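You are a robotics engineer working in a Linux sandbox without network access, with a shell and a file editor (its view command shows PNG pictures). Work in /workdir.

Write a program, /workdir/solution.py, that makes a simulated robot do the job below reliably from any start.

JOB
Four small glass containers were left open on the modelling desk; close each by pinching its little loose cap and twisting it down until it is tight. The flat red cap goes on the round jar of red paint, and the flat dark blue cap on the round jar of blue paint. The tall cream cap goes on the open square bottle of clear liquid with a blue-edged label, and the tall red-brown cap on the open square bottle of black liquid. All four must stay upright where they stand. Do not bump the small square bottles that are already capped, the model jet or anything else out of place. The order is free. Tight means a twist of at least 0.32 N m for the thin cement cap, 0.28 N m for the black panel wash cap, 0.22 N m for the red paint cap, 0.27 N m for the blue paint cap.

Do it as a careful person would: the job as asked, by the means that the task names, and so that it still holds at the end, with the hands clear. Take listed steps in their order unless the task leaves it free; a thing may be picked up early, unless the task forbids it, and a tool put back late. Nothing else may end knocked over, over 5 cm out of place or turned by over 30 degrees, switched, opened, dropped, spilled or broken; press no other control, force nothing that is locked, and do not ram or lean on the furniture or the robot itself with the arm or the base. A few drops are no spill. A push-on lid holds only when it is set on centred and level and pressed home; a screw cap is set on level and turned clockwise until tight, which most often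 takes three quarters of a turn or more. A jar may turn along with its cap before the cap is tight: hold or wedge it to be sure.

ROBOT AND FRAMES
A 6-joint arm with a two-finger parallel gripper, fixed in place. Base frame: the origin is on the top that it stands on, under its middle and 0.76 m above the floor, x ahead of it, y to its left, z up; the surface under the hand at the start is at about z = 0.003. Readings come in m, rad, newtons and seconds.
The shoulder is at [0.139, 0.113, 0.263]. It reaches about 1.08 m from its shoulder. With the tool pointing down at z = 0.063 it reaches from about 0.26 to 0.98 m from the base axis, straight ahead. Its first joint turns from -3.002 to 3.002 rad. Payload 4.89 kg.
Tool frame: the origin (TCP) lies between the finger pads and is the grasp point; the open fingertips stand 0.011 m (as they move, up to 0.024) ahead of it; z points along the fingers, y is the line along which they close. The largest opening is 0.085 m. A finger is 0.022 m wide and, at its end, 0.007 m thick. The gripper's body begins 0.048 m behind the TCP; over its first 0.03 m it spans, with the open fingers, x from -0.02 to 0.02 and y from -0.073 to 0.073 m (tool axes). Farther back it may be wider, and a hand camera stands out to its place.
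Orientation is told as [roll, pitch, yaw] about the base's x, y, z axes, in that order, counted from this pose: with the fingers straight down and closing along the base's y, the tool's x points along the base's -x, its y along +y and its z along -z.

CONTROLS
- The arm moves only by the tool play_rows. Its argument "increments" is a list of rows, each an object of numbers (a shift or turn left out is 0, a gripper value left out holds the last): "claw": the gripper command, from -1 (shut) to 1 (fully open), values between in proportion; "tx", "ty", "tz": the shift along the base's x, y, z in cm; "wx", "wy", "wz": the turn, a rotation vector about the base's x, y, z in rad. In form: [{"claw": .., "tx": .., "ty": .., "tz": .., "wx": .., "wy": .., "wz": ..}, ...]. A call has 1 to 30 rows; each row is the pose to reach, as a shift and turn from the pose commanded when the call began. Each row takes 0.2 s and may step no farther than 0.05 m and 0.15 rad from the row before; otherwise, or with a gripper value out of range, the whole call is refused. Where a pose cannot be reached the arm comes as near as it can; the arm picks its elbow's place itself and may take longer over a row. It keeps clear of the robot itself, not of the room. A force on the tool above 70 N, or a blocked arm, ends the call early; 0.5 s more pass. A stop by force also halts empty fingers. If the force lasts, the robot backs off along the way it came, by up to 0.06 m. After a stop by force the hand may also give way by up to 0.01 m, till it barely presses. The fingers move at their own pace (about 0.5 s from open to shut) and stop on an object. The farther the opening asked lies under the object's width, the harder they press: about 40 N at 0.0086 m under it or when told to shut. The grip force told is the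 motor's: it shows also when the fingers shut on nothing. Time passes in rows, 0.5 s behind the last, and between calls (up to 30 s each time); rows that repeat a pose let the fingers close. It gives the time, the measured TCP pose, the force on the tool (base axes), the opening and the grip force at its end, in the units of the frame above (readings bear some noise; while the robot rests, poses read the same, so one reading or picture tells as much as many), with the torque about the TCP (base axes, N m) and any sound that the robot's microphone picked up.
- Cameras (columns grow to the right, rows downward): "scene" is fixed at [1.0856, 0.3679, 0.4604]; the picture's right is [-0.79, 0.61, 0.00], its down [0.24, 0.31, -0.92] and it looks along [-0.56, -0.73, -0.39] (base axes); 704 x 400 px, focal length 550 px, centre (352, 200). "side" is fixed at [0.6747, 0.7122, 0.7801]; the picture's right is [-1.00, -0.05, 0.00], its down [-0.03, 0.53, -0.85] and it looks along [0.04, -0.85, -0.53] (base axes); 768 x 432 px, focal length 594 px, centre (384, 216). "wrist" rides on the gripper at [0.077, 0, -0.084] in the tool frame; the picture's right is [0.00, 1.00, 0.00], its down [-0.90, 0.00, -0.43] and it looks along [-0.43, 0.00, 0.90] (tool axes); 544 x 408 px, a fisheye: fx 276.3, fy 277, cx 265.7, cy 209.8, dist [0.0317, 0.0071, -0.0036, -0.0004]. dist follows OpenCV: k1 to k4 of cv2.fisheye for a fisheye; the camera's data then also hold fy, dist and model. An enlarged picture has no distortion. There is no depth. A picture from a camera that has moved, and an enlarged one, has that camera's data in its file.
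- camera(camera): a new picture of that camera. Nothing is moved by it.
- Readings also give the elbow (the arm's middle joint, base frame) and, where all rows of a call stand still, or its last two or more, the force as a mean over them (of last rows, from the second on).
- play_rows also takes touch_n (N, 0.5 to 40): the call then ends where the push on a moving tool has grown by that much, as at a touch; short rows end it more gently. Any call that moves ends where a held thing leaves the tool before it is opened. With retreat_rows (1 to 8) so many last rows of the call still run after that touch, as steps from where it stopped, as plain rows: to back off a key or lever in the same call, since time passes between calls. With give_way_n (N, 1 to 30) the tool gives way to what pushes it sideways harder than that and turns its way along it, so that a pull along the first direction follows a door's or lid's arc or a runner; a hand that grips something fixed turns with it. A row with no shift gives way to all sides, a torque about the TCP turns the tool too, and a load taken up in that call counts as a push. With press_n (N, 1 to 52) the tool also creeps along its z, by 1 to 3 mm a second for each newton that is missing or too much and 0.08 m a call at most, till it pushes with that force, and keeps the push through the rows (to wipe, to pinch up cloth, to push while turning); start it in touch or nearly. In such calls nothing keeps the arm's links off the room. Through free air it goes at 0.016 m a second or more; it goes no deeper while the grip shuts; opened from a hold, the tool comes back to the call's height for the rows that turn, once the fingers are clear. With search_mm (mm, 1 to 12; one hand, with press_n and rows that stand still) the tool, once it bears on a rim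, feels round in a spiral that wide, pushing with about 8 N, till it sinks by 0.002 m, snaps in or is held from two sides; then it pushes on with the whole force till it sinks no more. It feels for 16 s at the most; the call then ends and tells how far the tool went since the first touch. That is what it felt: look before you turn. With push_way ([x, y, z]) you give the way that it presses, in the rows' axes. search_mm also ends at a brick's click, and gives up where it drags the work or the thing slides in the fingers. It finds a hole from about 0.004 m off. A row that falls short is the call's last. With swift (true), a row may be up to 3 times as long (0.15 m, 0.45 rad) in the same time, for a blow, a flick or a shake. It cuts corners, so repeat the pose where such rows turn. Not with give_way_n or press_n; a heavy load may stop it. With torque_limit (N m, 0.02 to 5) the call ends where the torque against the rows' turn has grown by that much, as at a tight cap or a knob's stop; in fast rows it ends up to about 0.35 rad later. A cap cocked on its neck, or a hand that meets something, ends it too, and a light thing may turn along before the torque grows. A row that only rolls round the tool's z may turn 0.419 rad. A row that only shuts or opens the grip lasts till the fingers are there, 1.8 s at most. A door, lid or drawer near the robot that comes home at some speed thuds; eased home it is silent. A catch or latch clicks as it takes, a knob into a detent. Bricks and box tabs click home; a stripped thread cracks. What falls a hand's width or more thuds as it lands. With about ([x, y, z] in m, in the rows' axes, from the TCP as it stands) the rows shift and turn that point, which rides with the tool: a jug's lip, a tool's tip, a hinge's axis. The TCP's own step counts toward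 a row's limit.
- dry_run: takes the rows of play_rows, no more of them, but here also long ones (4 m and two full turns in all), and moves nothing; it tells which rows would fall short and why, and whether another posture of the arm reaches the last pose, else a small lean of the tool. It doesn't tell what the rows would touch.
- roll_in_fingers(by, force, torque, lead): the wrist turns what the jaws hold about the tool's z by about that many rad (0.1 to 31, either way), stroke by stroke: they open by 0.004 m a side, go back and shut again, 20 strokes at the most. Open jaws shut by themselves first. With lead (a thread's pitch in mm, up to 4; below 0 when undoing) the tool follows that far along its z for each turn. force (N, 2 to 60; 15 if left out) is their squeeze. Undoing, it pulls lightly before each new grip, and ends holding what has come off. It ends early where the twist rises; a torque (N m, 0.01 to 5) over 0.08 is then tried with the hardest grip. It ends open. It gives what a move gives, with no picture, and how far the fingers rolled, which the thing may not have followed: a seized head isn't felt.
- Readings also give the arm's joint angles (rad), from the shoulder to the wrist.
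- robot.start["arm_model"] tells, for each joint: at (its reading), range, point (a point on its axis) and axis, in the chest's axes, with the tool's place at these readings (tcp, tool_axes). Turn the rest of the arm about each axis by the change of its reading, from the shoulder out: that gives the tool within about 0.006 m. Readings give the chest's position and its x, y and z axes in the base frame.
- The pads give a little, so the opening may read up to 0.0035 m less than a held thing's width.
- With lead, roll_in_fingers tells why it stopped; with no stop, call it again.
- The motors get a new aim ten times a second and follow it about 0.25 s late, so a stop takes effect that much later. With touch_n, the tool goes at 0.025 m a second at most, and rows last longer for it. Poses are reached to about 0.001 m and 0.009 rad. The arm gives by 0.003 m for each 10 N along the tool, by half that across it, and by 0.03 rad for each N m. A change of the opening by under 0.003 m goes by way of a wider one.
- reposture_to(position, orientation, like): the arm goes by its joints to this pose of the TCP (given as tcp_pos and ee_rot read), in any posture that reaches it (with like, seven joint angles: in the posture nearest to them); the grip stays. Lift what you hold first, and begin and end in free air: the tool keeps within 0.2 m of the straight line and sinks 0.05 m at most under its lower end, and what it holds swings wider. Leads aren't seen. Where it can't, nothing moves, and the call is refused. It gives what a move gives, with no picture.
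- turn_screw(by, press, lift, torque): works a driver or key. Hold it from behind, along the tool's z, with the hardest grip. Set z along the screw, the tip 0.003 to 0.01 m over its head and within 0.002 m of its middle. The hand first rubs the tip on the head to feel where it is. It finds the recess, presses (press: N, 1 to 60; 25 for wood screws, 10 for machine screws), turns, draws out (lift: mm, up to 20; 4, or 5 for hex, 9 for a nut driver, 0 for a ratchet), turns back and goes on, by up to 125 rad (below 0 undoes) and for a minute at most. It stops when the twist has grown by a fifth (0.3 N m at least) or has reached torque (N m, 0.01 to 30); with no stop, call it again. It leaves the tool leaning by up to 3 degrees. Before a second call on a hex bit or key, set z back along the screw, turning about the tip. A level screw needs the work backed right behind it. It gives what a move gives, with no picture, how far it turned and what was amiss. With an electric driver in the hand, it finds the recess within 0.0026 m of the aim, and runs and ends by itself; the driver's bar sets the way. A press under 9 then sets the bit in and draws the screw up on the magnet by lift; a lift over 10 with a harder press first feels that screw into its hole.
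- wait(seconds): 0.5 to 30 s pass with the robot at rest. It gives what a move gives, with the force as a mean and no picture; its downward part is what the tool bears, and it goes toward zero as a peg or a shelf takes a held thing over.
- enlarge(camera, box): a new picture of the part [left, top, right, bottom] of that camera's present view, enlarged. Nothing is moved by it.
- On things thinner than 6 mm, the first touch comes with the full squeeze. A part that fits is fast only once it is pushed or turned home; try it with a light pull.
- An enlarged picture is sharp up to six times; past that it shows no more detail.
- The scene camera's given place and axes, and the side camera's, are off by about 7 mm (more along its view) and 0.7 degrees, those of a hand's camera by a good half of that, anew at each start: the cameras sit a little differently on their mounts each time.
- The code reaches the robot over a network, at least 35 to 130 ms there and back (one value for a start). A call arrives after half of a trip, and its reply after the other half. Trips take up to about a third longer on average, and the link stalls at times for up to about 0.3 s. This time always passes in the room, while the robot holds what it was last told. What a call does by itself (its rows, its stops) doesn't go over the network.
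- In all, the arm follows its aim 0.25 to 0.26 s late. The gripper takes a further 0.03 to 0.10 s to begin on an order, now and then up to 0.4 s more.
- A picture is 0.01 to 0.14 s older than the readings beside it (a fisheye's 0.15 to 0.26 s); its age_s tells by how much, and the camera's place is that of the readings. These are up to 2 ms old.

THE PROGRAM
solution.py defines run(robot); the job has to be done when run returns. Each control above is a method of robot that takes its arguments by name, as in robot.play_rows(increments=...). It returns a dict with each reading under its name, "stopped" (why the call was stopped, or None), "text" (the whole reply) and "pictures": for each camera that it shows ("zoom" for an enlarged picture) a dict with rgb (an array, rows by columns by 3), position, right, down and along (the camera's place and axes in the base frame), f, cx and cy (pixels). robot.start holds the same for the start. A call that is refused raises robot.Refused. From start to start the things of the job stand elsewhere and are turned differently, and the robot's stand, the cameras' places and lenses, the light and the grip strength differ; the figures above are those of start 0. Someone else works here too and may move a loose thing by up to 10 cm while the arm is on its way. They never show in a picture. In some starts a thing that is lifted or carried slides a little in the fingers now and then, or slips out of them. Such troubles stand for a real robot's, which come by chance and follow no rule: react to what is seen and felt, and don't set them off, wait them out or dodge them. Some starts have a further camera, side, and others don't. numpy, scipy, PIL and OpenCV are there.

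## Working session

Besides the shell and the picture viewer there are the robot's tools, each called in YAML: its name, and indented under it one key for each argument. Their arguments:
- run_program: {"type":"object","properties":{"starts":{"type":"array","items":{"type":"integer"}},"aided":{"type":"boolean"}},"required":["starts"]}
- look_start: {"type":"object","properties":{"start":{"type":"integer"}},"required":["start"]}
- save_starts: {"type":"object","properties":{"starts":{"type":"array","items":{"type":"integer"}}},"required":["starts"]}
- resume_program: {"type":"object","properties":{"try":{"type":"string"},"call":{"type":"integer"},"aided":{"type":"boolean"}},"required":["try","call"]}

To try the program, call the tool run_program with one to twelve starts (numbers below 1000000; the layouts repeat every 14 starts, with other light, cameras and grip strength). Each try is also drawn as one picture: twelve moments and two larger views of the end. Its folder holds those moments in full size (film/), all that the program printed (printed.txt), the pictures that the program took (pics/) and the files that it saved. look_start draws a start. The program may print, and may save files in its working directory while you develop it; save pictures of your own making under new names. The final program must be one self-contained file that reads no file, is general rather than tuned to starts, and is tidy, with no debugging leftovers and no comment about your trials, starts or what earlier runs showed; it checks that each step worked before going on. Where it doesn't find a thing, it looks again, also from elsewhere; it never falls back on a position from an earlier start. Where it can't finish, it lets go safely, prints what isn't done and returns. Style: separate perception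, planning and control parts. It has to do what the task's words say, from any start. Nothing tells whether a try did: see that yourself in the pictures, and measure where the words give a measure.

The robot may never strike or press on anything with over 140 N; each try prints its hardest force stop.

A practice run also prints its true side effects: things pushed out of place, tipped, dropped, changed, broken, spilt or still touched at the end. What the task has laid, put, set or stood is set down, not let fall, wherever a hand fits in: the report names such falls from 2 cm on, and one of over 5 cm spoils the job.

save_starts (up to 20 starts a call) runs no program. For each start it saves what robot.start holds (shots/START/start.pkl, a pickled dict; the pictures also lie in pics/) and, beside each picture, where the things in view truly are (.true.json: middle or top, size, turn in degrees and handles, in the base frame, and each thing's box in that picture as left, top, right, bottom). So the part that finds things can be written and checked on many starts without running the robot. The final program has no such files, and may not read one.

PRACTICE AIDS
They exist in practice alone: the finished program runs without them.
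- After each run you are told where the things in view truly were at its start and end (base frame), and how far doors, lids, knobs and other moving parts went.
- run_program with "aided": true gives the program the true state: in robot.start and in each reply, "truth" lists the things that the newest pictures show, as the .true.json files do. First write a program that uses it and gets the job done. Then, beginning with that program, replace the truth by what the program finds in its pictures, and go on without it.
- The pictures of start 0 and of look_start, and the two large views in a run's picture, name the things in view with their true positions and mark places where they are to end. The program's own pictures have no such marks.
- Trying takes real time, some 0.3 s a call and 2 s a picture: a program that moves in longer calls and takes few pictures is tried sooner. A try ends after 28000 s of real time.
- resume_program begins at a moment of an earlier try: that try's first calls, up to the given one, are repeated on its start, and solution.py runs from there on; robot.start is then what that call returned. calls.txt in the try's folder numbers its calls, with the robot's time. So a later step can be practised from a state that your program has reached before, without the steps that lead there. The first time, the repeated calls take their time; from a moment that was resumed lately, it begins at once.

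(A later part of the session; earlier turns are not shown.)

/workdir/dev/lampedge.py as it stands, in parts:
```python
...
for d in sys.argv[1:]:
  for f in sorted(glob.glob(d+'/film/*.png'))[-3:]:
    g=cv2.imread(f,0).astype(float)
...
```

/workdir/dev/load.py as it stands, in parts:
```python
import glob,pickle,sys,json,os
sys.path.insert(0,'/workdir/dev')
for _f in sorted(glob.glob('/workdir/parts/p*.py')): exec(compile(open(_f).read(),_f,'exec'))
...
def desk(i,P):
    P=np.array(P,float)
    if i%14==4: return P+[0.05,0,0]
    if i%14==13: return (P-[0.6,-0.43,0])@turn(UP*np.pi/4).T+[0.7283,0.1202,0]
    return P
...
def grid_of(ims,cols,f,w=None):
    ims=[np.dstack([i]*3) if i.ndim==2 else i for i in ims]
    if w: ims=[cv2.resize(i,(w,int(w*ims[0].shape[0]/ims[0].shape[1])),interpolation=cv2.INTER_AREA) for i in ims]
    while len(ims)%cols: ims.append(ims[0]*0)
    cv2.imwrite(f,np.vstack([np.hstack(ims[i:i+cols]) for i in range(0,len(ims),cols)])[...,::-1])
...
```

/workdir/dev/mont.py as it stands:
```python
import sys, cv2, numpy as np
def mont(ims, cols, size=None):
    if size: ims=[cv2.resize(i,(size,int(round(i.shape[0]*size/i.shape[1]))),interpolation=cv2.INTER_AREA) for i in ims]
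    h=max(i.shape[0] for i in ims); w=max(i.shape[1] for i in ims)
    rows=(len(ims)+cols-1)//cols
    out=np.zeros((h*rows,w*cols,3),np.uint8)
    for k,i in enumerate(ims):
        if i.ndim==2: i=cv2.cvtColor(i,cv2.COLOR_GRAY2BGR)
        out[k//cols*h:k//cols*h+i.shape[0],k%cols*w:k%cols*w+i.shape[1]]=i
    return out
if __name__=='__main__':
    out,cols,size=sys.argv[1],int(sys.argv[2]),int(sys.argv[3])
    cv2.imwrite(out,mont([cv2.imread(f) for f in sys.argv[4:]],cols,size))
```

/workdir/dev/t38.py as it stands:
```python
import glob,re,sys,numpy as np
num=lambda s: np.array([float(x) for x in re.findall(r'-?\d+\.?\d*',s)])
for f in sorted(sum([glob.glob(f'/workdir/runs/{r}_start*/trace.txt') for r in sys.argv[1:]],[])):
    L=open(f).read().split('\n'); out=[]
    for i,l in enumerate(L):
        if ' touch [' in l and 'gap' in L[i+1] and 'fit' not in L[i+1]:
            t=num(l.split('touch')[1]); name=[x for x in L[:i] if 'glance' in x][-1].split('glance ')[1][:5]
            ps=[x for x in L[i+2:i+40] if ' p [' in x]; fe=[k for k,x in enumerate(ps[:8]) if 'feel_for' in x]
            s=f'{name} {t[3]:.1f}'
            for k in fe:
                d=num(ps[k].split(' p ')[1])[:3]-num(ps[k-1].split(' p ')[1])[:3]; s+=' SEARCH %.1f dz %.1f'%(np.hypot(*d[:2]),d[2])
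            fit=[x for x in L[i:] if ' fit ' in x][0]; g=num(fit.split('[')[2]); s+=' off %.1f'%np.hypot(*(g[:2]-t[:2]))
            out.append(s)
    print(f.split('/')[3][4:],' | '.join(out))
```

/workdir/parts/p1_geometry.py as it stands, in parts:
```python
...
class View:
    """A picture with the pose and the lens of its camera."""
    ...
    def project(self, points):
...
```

```bash
cd /workdir; cp solution.py tmp/sol_040.py; cp -r parts old/parts_run040; ls runs/040_start114/film | tr '\n' ' '; python dev/t38.py 040 | cut -c1-220
```

```text
00_0s.png 01_32s.png 02_53s.png 03_95s.png 04_209s.png 05_325s.png 06_405s.png 07_556s.png 08_767s.png 09_997s.png 10_1110s.png 11_1242s.png start112 thin  25.5 SEARCH 6.0 dz -4.6 off 4.4 | red p 16.5 off 1.0 | black 19.5 off 1.4 | blue  21.8 off 1.3
start114 thin  19.5 off 1.1 | blue  17.1 off 2.3 | red p 18.0 off 0.9 | black 17.5 off 1.6
start115 thin  24.7 off 2.4 | red p 22.8 SEARCH 1.5 dz -5.0 off 2.4 | blue  23.2 SEARCH 0.8 dz -5.0 off 0.4 | black 23.7 SEARCH 3.7 dz -3.9 off 3.9
start116 thin  24.6 SEARCH 7.5 dz -3.7 off 6.2 | blue  17.7 off 1.1 | black 24.9 SEARCH 7.5 dz -3.6 off 7.7 | red p 23.1 SEARCH 4.1 dz -5.2 off 4.3
start117 red p 17.0 off 1.3 | thin  19.7 off 1.5 | black 22.7 SEARCH 1.4 dz -3.8 off 2.1 | blue  18.3 off 1.2
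start118 red p 17.0 off 1.5 | thin  20.6 off 2.7 | blue  18.7 off 2.6 | black 20.1 off 0.7
start119 thin  25.2 SEARCH 0.5 dz -1.2 off 1.7 | red p 17.0 off 2.5 | blue  18.1 off 1.9 | black 17.0 off 0.7
start120 thin  20.6 off 0.8 | blue  18.0 off 1.5 | red p 23.0 SEARCH 3.2 dz -5.2 off 5.6 | black 20.7 off 1.9
```

```bash
cd /workdir && cat > dev/ends.py <<'EOF'
# the last scene frame of each try, cropped round the four containers
import sys,glob,cv2,json,numpy as np,re
sys.path.insert(0,'/workdir/dev')
from load import *
ims=[]
for run in sys.argv[1:]:
    n=int(run.split('start')[1]); fs=sorted(glob.glob(run+'/film/*.png'))
    f=[x for x in fs if 'end' not in x][-1]; im=cv2.imread(f)[...,::-1]
    p=json.load(open(run+'/pics/000_scene.json')); p['rgb']=cv2.imread(run+'/pics/000_scene.png'); v=View(p)
    px=v.project(desk(n,[[0.5,-0.4,0.0],[0.94,-0.33,0],[0.85,-0.48,0.09],[0.6,-0.45,0.09],[0.88,-0.2,0]]))*im.shape[1]/v.size[0]
    c=(px.min(0)+px.max(0))/2; w=max(np.ptp(px[:,0])+40,2*np.ptp(px[:,1])+20); x0,y0=int(max(c[0]-w/2,0)),int(max(c[1]-w/4,0))
    t=cv2.resize(im[y0:y0+int(w/2),x0:x0+int(w)],(760,380),interpolation=cv2.INTER_CUBIC).copy(); cv2.putText(t,str(n),(5,25),0,0.9,(255,255,0),2); ims.append(t)
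grid_of(ims,2,'/workdir/tmp/a.png')
EOF
python dev/ends.py runs/040_start*
```

```text
(no output)
```

View /workdir/tmp/a.png

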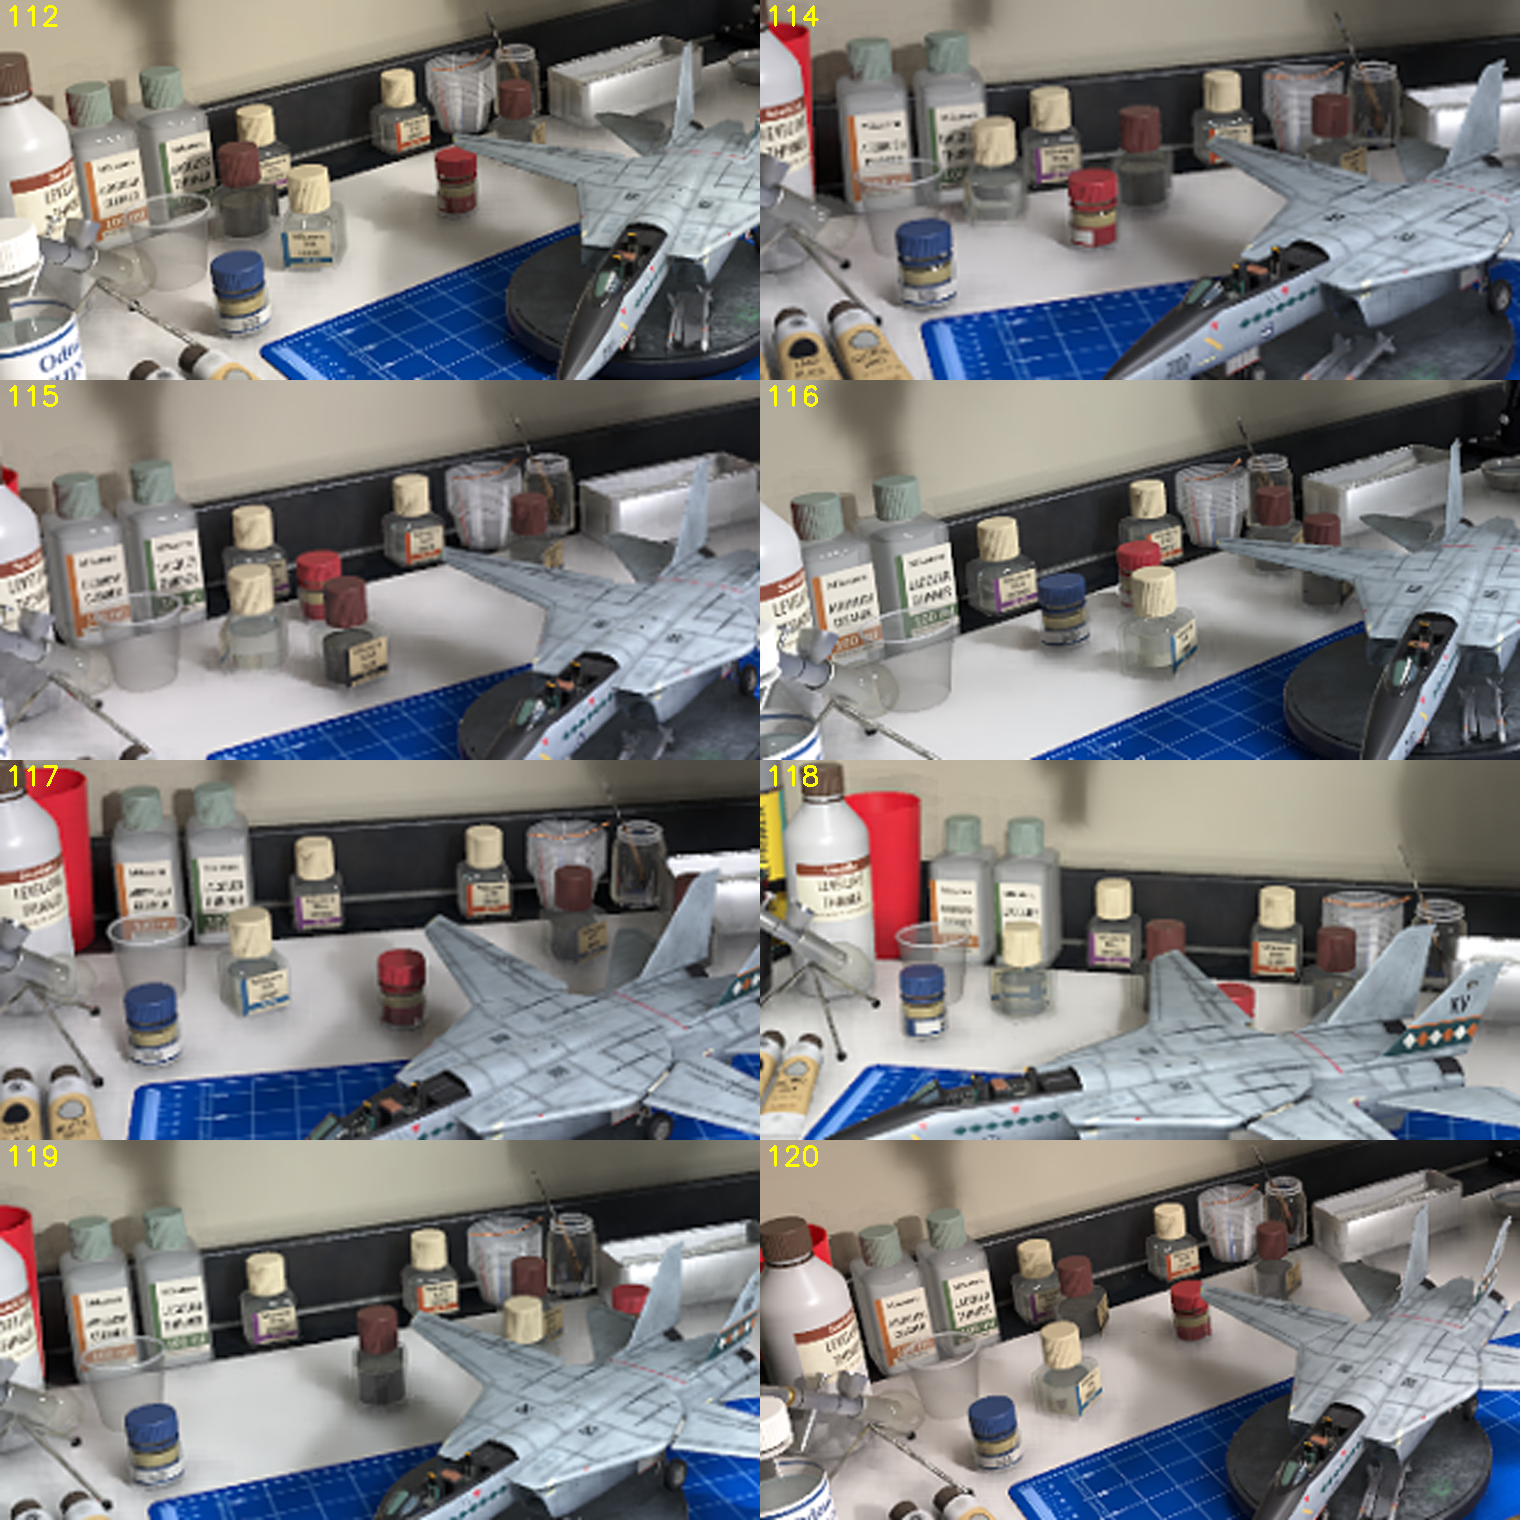

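```bash
cd /workdir && cat build.sh && wc -l parts/*.py
```

```text
cd /workdir; cat parts/p*.py $@ > solution.py; python -m py_compile solution.py
   16 parts/p0_head.py
  259 parts/p1_geometry.py
  149 parts/p2_room.py
  147 parts/p3_stereo.py
  160 parts/p4_things.py
  199 parts/p6_planning.py
  190 parts/p7_arm.py
  561 parts/p8_task.py
 1681 total
```

```bash
cd /workdir && cat parts/p0_head.py parts/p1_geometry.py parts/p2_room.py
```

```text
"""Puts the four loose caps on their containers and twists them tight."""

import itertools
from contextlib import suppress
from dataclasses import dataclass, replace

import cv2
import numpy as np
from scipy import ndimage
from scipy.optimize import least_squares
from scipy.sparse import coo_matrix
from scipy.sparse.csgraph import connected_components
from scipy.spatial import cKDTree
from scipy.spatial.transform import Rotation


# ======================================================================================
# Geometry: rotations, cameras, and the shapes of the arm and the hand
# ======================================================================================

UP = np.array([0.0, 0.0, 1.0])
FINGERS_DOWN = np.diag([-1.0, 1.0, -1.0])
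FULL_OPENING = 0.085


def unit(v):
    v = np.asarray(v, float)
    return v / np.maximum(np.linalg.norm(v, axis=-1, keepdims=True), 1e-12)


def wrap(angle):
    return (angle + np.pi) % (2 * np.pi) - np.pi


def dot(a, b):
    return (a * b).sum(-1)


def turn(vector):
    vector = np.asarray(vector, float)
    return Rotation.from_rotvec(vector.reshape(-1, 3)).as_matrix().reshape(vector.shape + (3,))


def turn_between(a, b):
    """The rotation vector that takes the axes a to the axes b."""
    return Rotation.from_matrix(b @ a.T).as_rotvec()


def heading(angle):
    return np.stack([np.cos(angle), np.sin(angle), np.zeros_like(angle)], -1)


def tool_axes(yaw, pitch=0.0, bank=0.0):
    """Fingers down and the camera looking along yaw, leant within the pads' plane (pitch) and across it (bank)."""
    about_x, about_y, about_z = (turn(np.multiply.outer(angle, axis)) for angle, axis in zip((bank, pitch, yaw), np.eye(3)))
    return about_z @ FINGERS_DOWN @ about_x @ about_y


def at_height(point, z):
    return np.array([point[0], point[1], z])


def circle(centre, radius, count, axis=UP):
    """Points of a circle and their outward directions."""
    first = unit(np.cross(axis, UP if abs(axis[2]) < 0.9 else [0.0, -1.0, 0.0]))
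    angles = np.linspace(0, 2 * np.pi, count, endpoint=False)
    outward = np.outer(np.cos(angles), first) + np.outer(np.sin(angles), np.cross(axis, first))
    return centre + radius * outward, outward


class View:
    """A picture with the pose and the lens of its camera."""

    def __init__(self, picture, hand=None):
        self.rgb = np.ascontiguousarray(picture["rgb"])
        self.given_position = np.array(picture["position"], float)
        axes = np.array([picture["right"], picture["down"], picture["along"]], float).T
        self.given_axes = Rotation.from_matrix(axes).as_matrix()
        self.position, self.axes = self.given_position, self.given_axes
        self.focal = np.array([picture["f"], picture.get("fy", picture["f"])], float)
        self.dist = np.array(picture["dist"], float) if picture.get("model") == "fisheye" else None
        self.centre = np.array([picture["cx"], picture["cy"]], float) - 0.5
        self.size = np.array(self.rgb.shape[1::-1])
        self.clear = np.ones(self.rgb.shape[:2], bool) if hand is None else ~self._hidden_by(*hand)

    def _hidden_by(self, position, axes, opening):
        """The pixels that show the hand, what is between its fingers, or the rim of the lens."""
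        pixels = self.pixels()
        rays, lens = self.rays(pixels) @ axes, (self.position - position) @ axes
        hidden = np.linalg.norm(pixels - self.centre, axis=-1) > (np.inf if self.dist is None else 1.08 * self.focal[0])
        for _, x, _, y, z in hand_boxes(opening):
            if 0 < x < lens[0]:
                points = lens + rays * (x + 0.002 - lens[0]) / np.minimum(rays[..., :1], -1e-6)
                hidden |= (abs(points[..., 1]) < y + 0.003) & (points[..., 2] < z + 0.004)
        return hidden

    def hide(self, centres, radii):
        """Marks what lies behind these balls as not seen."""
        clear = self.clear.astype(np.uint8)
        for centre, radius in zip(centres, radii):
            depth = (centre - self.position) @ self.axes[:, 2]
            if depth > radius:
                cv2.circle(clear, self.project(centre).astype(int), int(self.focal[0] * radius / depth) + 6, 0, -1)
        self.clear = clear > 0
        return self

    def pixels(self):
        return np.stack(np.meshgrid(*map(np.arange, self.size)), -1)

    def remount(self, correction):
        """Applies a shift and a turn, in the camera's own axes, to its given pose."""
        self.position = self.given_position + self.given_axes @ correction[:3]
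        self.axes = self.given_axes @ turn(correction[3:6])
        return self

    def _bend(self, angle):
        k, square = self.dist, angle * angle
        return 1 + square * (k[0] + square * (k[1] + square * (k[2] + square * k[3])))

    def project(self, points):
        local = (np.asarray(points) - self.position) @ self.axes
        across, depth = local[..., :2], local[..., 2:]
        if self.dist is None:
            plane = across / np.maximum(depth, 1e-4)
        else:
            radius = np.hypot(across[..., :1], across[..., 1:]) + 1e-9
            angle = np.minimum(np.arctan2(radius, depth), 1.5)
            plane = across / radius * angle * self._bend(angle)
        return plane * self.focal + self.centre

    def local_rays(self, pixels):
        plane = (np.asarray(pixels, float) - self.centre) / self.focal
        if self.dist is None:
            return unit(np.concatenate([plane, np.ones_like(plane[..., :1])], -1))
        radius = np.hypot(plane[..., :1], plane[..., 1:]) + 1e-9
        angle = radius
        for _ in range(6):
            angle = radius / self._bend(angle)
        return np.concatenate([plane / radius * np.sin(angle), np.cos(angle)], -1)

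    def rays(self, pixels):
        return self.local_rays(pixels) @ self.axes.T

    def inside(self, pixels, border=0):
        return ((pixels >= border) & (pixels <= self.size - 1 - border)).all(-1)


def sample(image, pixels):
    """Bilinear values of an image at an array of pixels."""
    pixels = np.asarray(pixels, np.float32)
    flat = pixels.reshape(-1, 2)
    padded = np.resize(flat, (-(-len(flat) // 256), 256, 2))
    values = cv2.remap(image, padded, None, cv2.INTER_LINEAR, borderMode=cv2.BORDER_REPLICATE)
    return values.reshape((-1,) + image.shape[2:])[:len(flat)].reshape(pixels.shape[:-1] + image.shape[2:])


def knuckle(opening):
    """Tool y and z of the pivot that carries a finger."""
    swing = opening / 2 - 0.0057
    return 0.0132 + swing, np.sqrt(0.0575 ** 2 - swing ** 2) - 0.0775


def tip_ahead(opening):
    """How far the fingertips stand ahead of the TCP."""
    return knuckle(opening)[1] + 0.0445


def hand_boxes(opening):
    """The hand as boxes (x from, x to, |y| from, |y| to, z of the front) that reach back to the wrist."""
    y, z = knuckle(opening)
    pad = opening / 2
    elbow_y = 0.060 + 0.09 * opening
    links = [(y + 0.024 + share * (elbow_y - y - 0.018), z - 0.001 - 0.040 * max(share - 0.25, 0))
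             for share in (0.0, 0.25, 0.5, 0.75, 1.0)]
    return np.array([(-0.011, 0.011, pad, pad + 0.0075, z + 0.0445),
                     (-0.011, 0.011, pad, pad + 0.0140, z + 0.0390),
                     (-0.020, 0.020, pad, y + 0.0080, z + 0.0080),
                     (-0.020, 0.020, 0.0, y + 0.0080, -0.048),
                     (-0.020, 0.020, 0.0, 0.045, -0.060),
                     (-0.038, 0.038, 0.0, 0.038, -0.088),
                     (-0.056, 0.0, 0.0, 0.020, -0.074),
                     (0.060, 0.102, 0.0, 0.018, -0.076)]
                    + [(-0.015, 0.015, pad, outer, front) for outer, front in links])


def hand_clearance(points, position, axes, boxes):
    """The least distance from the hand's boxes to any of the points (x, y, z, doubt), with its doubt added."""
    x, y, z = np.float32((points[:, :3] - position) @ axes).T
    back, front, inner, outer, ahead = np.float32(boxes).T[:, :, None]
    dx = np.maximum(np.maximum(back - x, x - front), 0)
    dy = np.maximum(np.maximum(inner - abs(y), abs(y) - outer), 0)
    dz = np.maximum(z - ahead, 0)
    return (np.sqrt((dx * dx + dy * dy + dz * dz).min(0)) + points[:, 3]).min(initial=1.0)


HAND_BALLS = np.array([(0, 0, -0.125, 0.040), (0, 0, -0.090, 0.042), (-0.042, 0, -0.098, 0.030),
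                       (0.082, 0, -0.097, 0.024), (0.052, 0, -0.115, 0.016), (0, 0, 0.010, 0.022)]
                      + [(0, side * y, z, radius) for side in (-1, 1) for y, z, radius in
                         ((0.052, -0.078, 0.018), (0.040, -0.045, 0.024), (0.018, -0.020, 0.024), (0.020, 0.010, 0.016))])


class Linkage:
    """Closed-form kinematics of the arm with its elbow up, sized from the arm's own model.

    A posture is (x, y, z of the TCP, lean about x, lean about y, angle of the last joint).
    """

    def __init__(self, start):
        model = start["arm_model"]
        chest, chest_axes = np.array(start["chest position"]), np.array(start["chest axes"]).T
        base, shoulder, _, elbow, wrist1, wrist2, wrist3 = np.array(model["point"]) @ chest_axes.T + chest
        left = chest_axes @ model["axis"][1]
        link = chest_axes @ model["axis"][5]
        wrist3 = wrist2 + link * ((wrist3 - wrist2) @ link)
        self.base = base
        self.offsets = [(point - base) @ left for point in (shoulder, elbow, wrist2)]
        self.upper_arm = np.linalg.norm(np.cross(elbow - shoulder, left))
        self.forearm = np.linalg.norm(wrist1 - elbow)
        self.wrist = np.linalg.norm(wrist3 - wrist2)
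        self.hand = np.linalg.norm(chest_axes @ model["tcp"] + chest - wrist3)
        self.roll_limit = min(abs(end) for end in model["range"][6]) - 0.2

    def _joints(self, position, along):
        """Points and axes of the six joints, and the slack left in the arm's reach."""
        wrist3 = position - self.hand * along
        out = wrist3 - self.base
        radius = np.hypot(out[..., 0], out[..., 1])
        aside = np.arcsin(np.minimum(self.offsets[2] / radius, 1.0))
        left = heading(np.arctan2(out[..., 1], out[..., 0]) - aside + np.pi / 2)
        link = unit(np.cross(along, left))
        wrist2 = wrist3 - self.wrist * link
        wrist1 = wrist2 - (self.offsets[2] - self.offsets[1]) * left
        root = self.base + self.offsets[1] * left
        span = np.linalg.norm(wrist1 - root, axis=-1, keepdims=True)
        ahead = (wrist1 - root) / span
        part = (self.upper_arm ** 2 - self.forearm ** 2 + span ** 2) / (2 * span)
        elbow = root + part * ahead + np.sqrt(np.maximum(self.upper_arm ** 2 - part ** 2, 0)) * np.cross(ahead, left)
        slack = np.min([self.upper_arm + self.forearm - span[..., 0], span[..., 0] - 0.12, (radius - self.offsets[2]) / 6], axis=0)
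        return (self.base, self.base + self.offsets[0] * left, elbow, wrist1, wrist2, wrist3), \
               (UP, left, left, left, link, along), slack

    def _roll(self, position, axes):
        left = self._joints(position, axes[..., 2])[1][1]
        return np.arctan2(dot(np.cross(left, axes[..., 1]), axes[..., 2]), dot(left, axes[..., 1]))

    def posture(self, position, axes):
        tilt = np.cross(-UP, axes[..., 2])
        lean = unit(tilt) * np.arctan2(np.linalg.norm(tilt, axis=-1), -axes[..., 2, 2])[..., None]
        return np.concatenate([position, lean[..., :2], self._roll(position, axes)[..., None]], -1)

    def pose(self, posture):
        position, axes = posture[..., :3], turn(posture[..., 3:] * [1, 1, 0]) @ FINGERS_DOWN
        return position, axes @ turn((posture[..., 5] - self._roll(position, axes))[..., None] * UP)

    def balls(self, position, axes):
        """Centres and radii of balls that cover the arm and the hand, and how far the arm is from its limits and from itself."""
        (_, shoulder, elbow, wrist1, wrist2, wrist3), (_, left, _, _, link, along), slack = \
            self._joints(position, axes[..., 2])
        outer_elbow = elbow + (self.offsets[0] - self.offsets[1]) * left
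        forearm = elbow + 0.09 * unit(wrist1 - elbow)
        tubes = ((shoulder, outer_elbow, 0.059, 0.059, 9), (outer_elbow + 0.015 * left, elbow, 0.060, 0.060, 6),
                 (elbow, forearm, 0.060, 0.042, 4), (forearm, wrist1, 0.041, 0.041, 12),
                 (wrist1 - 0.036 * left, wrist2, 0.041, 0.042, 7), (wrist2 - 0.020 * link, wrist3, 0.043, 0.043, 4),
                 (wrist3 - 0.020 * along, wrist3 + 0.085 * along, 0.043, 0.043, 4))
        centres = [np.linspace(a, b, count, axis=-2) for a, b, _, _, count in tubes]
        radii = [np.linspace(first, last, count) for _, _, first, last, count in tubes]
        hand = position[..., None, :] + HAND_BALLS[:, :3] @ np.swapaxes(axes, -1, -2)
        trunk = np.concatenate([centres[0], np.linspace(self.base - 0.12 * UP, shoulder, 4, axis=-2)], -2)
        apart = np.linalg.norm(hand[..., None, :] - trunk[..., None, :, :], axis=-1) - HAND_BALLS[:, 3:] - 0.06
        own_room = np.minimum(2 * slack, apart.min((-2, -1)))
        return np.concatenate(centres + [hand], -2), np.concatenate(radii + [HAND_BALLS[:, 3]]), own_room

    def jacobian(self, position, axes):
        points, joint_axes, _ = self._joints(position, axes[:, 2])
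        return np.vstack([np.cross(joint_axes, position - np.array(points)).T, np.transpose(joint_axes)])
# ======================================================================================
# Perception of the room: the desk lamp and the work mat
# ======================================================================================

# The shape of the lamp, about the spot under its shade: two arms of twin rods, and the shade.
LAMP_JOINTS = np.array([(-0.196, -0.332, 0.020), (-0.234, -0.209, 0.497), (-0.046, 0.034, 0.307)])
ROD_RADIUS = 0.0053
ROD_OFFSET = np.array([0.0062, 0.0015, 0.0])
SHADE_AXIS = np.array([(0.0, 0.052, 0.300), (0.0, -0.050, 0.260)])
SHADE_PROFILE = ((0.0, 0.027), (0.2, 0.029), (0.35, 0.046), (0.5, 0.060), (0.7, 0.074), (0.85, 0.081), (1.0, 0.086))


def shade_surface(per_ring, rings):
    """Points on the lamp's shade and their outward directions, in the lamp's own frame."""
    back, rim = SHADE_AXIS
    axis, shares = unit(rim - back), np.linspace(0, 1, rings)
    radii = np.interp(shares, *np.transpose(SHADE_PROFILE))
    slopes = np.gradient(radii, shares * np.linalg.norm(rim - back))
    parts = []
    for share, radius, slope in [*zip(shares, radii, slopes), (0, radii[0], 2), (1, radii[-1], -0.6), (1, radii[-1], -2.5)]:
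        points, outward = circle(back + share * (rim - back), radius, per_ring, axis)
        parts.append((points, unit(outward - slope * axis)))
    return tuple(np.vstack(part) for part in zip(*parts))


def lamp_surface():
    """Points all round the lamp, in its own frame; the shade is squared off, which keeps the arm well away from its rim."""
    rods = [circle(centre + side * ROD_OFFSET, ROD_RADIUS, 8, unit(b - a))[0]
            for a, b in zip(LAMP_JOINTS, LAMP_JOINTS[1:]) for centre in np.linspace(a, b, 80) for side in (-1, 1)]
    knobs = [circle(joint + [side, 0, 0], 0.012, 12, np.eye(3)[0])[0] for joint in LAMP_JOINTS for side in (-0.014, 0.014)]
    shade, axis = shade_surface(120, 21)[0], unit(SHADE_AXIS[1] - SHADE_AXIS[0])
    outward = np.cross(axis, np.cross(shade - SHADE_AXIS[0], axis))
    bulge = 1 / np.linalg.norm(unit(np.c_[outward[:, 0], np.hypot(*outward.T[1:])]), 7, axis=1, keepdims=True) - 1
    return np.vstack(rods + knobs + [shade + bulge * outward])


def placed(points, places, shift=1.0):
    """The points at each of the places (x, y, yaw)."""
    x, y, yaw = np.atleast_2d(places).T[:, :, None]
    c, s = np.cos(yaw), np.sin(yaw)
    return np.stack(np.broadcast_arrays(c * points[:, 0] - s * points[:, 1] + shift * x,
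                                        s * points[:, 0] + c * points[:, 1] + shift * y, points[:, 2]), -1)


def darkness(view):
    """How black each pixel is, and whether it shows the room."""
    value = view.rgb.max(2).astype(np.float32)
    level = np.log(value + 6) - np.log(np.percentile(value, 90))
    dark = np.dstack([np.clip((-0.6 - level) / 1.0, 0, 1), view.clear]).astype(np.float32)
    dark[[0, -1], :, 1] = dark[:, [0, -1], 1] = 0
    return dark


def lamp_outline(view, places, count):
    """For each place, points on the lamp's outline in this view and the outward directions there."""
    points, outward = (placed(part, places, shift) for part, shift in zip(shade_surface(count, 9), (1.0, 0.0)))
    facing = dot(unit(view.position - points), outward)
    grazing = np.argpartition(abs(facing), count, axis=1)[:, :count, None]
    parts = [(np.take_along_axis(points, grazing, 1), np.take_along_axis(outward, grazing, 1))]
    for a, b in zip(LAMP_JOINTS, LAMP_JOINTS[1:]):
        centres = placed(np.linspace(a, b, count // 3 + 2)[1:-1], places)
        aside = unit(np.cross(placed(np.array([b - a]), places, 0.0), centres - view.position))
        half = ROD_RADIUS + abs(dot(aside, placed(ROD_OFFSET[None], places, 0.0)))[..., None]
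        parts += [(centres + side * half * aside, side * aside) for side in (-1, 1)]
    return (np.concatenate(part, 1) for part in zip(*parts))


def lamp_match(view, dark, places, count, reach, shifts):
    """How well the lamp at each place explains the black shapes in a view that may be off by any of the shifts."""
    points, outward = lamp_outline(view, places, count)
    inner, outer = (view.project(points + step * outward) for step in (-min(reach, ROD_RADIUS), reach))
    scores = []
    for shift in shifts:
        (within, inner_clear), (beyond, outer_clear) = (np.moveaxis(sample(dark, p + shift), -1, 0) for p in (inner, outer))
        evidence = inner_clear * (outer_clear * (within - beyond) + 0.4 * (within - 1.2))
        scores.append(evidence.mean(1) - 0.0004 * shift @ shift)
    return np.max(scores, axis=0)


def best_lamp_place(views, places, stages):
    """Narrows the places down in stages of (outline points, reach, shift step, kept places, step to their neighbours)."""
    darks = [darkness(view) for view in views]
    neighbours = np.array(list(itertools.product((-1, 0, 1), repeat=3))) * [1, 1, 3]
    for count, reach, shift_step, kept, step in stages:
        shifts = level_grid(np.zeros(3), 12.5, shift_step)[..., :2].reshape(-1, 2)
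        shifts = shifts[np.linalg.norm(shifts, axis=1) < 13]
        scores = np.concatenate([sum(lamp_match(view, dark, batch, count, reach, shifts) for view, dark in zip(views, darks))
                                 for batch in np.array_split(places, len(places) // 500 + 1)])
        best = np.argsort(-scores)[:kept]
        places = np.unique((places[best, None] + step * neighbours).reshape(-1, 3).round(5), axis=0)
    return places[0], scores.max()


def wall_behind(places):
    """For places of the lamp, the plane (normal, offset) just behind its foot, which is clamped to the desk's back edge."""
    normal = heading(np.atleast_2d(places)[:, 2] + np.pi / 2)
    return np.c_[normal, 0.02 - dot(normal, placed(LAMP_JOINTS[:1], places)[:, 0])]


def find_lamp(views, mat, mat_yaw):
    """The rough place (x, y, yaw) of the black desk lamp, which stands about square to the mat, or None."""
    spots = level_grid(at_height(mat, SHADE_AXIS[:, 2].mean()), 0.8, 0.02).reshape(-1, 3)
    black, light = np.zeros((2, len(spots)), bool)
    for view in views:
        pixels = view.project(spots)
        dark, clear = sample(cv2.blur(darkness(view), (15, 15)), pixels).T
        black |= view.inside(pixels) & (dark > 0.75)
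        light |= view.inside(pixels) & (dark < 0.05) & (clear > 0.99) & (view.dist is None)
    yaws = mat_yaw + np.radians(np.add.outer(np.arange(0, 360, 90), np.arange(-8, 9, 4))).ravel()
    places = np.array([(x, y, yaw) for x, y, _ in spots[black & ~light] for yaw in yaws]).reshape(-1, 3)
    places = places[(wall_behind(places) @ np.array([[0, 0, 0, 1], [*mat, 1]]).T > 0.2).all(1)]
    if not len(places):
        return None
    place, match = best_lamp_place(views, places, ((18, 0.014, 8, 150, 0.009), (24, 0.008, 4, 30, 0.005),
                                                   (36, 0.005, 3, 10, 0.003), (48, 0.004, 2, 1, 0.0)))
    return place if match > 0.145 else None


def refine_lamp(views, rough):
    """The place of the lamp near a rough one, from views whose poses are exact."""
    places = rough + np.array(list(itertools.product(np.arange(-3, 4), repeat=3))) * [0.008, 0.008, 0.024]
    return best_lamp_place(views, places, ((24, 0.008, 13, 20, 0.004), (48, 0.005, 13, 10, 0.002),
                                           (60, 0.004, 13, 5, 0.001), (60, 0.004, 13, 1, 0.0)))[0]


def mat_mask(view):
    hue, saturation, value = cv2.cvtColor(cv2.GaussianBlur(view.rgb, (0, 0), 1), cv2.COLOR_RGB2HSV).transpose(2, 0, 1)
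    return (hue > 98) & (hue < 122) & (saturation > 150) & (value > 50)


def find_mat(views, desk_level):
    """The middle of the blue work mat and the direction of its long side."""
    cell = 0.01
    grid = np.stack(np.meshgrid(np.arange(-0.3, 1.3, cell), np.arange(-1.0, 1.0, cell), [desk_level], indexing="ij"), -1)[:, :, 0]
    blue = np.zeros(grid.shape[:2], bool)
    for view in views:
        pixels = view.project(grid)
        blue |= view.inside(pixels) & (sample(mat_mask(view).astype(np.float32), pixels) > 0.5)
    labels, count = ndimage.label(ndimage.binary_closing(blue, iterations=2))
    if not count:
        return None
    sizes = np.bincount(labels.ravel())[1:]
    if sizes.max() * cell ** 2 < 0.012:
        return None
    largest = grid[labels == sizes.argmax() + 1].mean(0)
    parts = [k + 1 for k, size in enumerate(sizes)
             if size > 0.15 * sizes.max() and np.linalg.norm(grid[labels == k + 1].mean(0) - largest) < 0.35]
    middle, sides, degrees = cv2.minAreaRect(grid[np.isin(labels, parts)][:, :2].astype(np.float32))
    return at_height(middle, desk_level), np.radians(degrees + (90 if sides[1] > sides[0] else 0))
```

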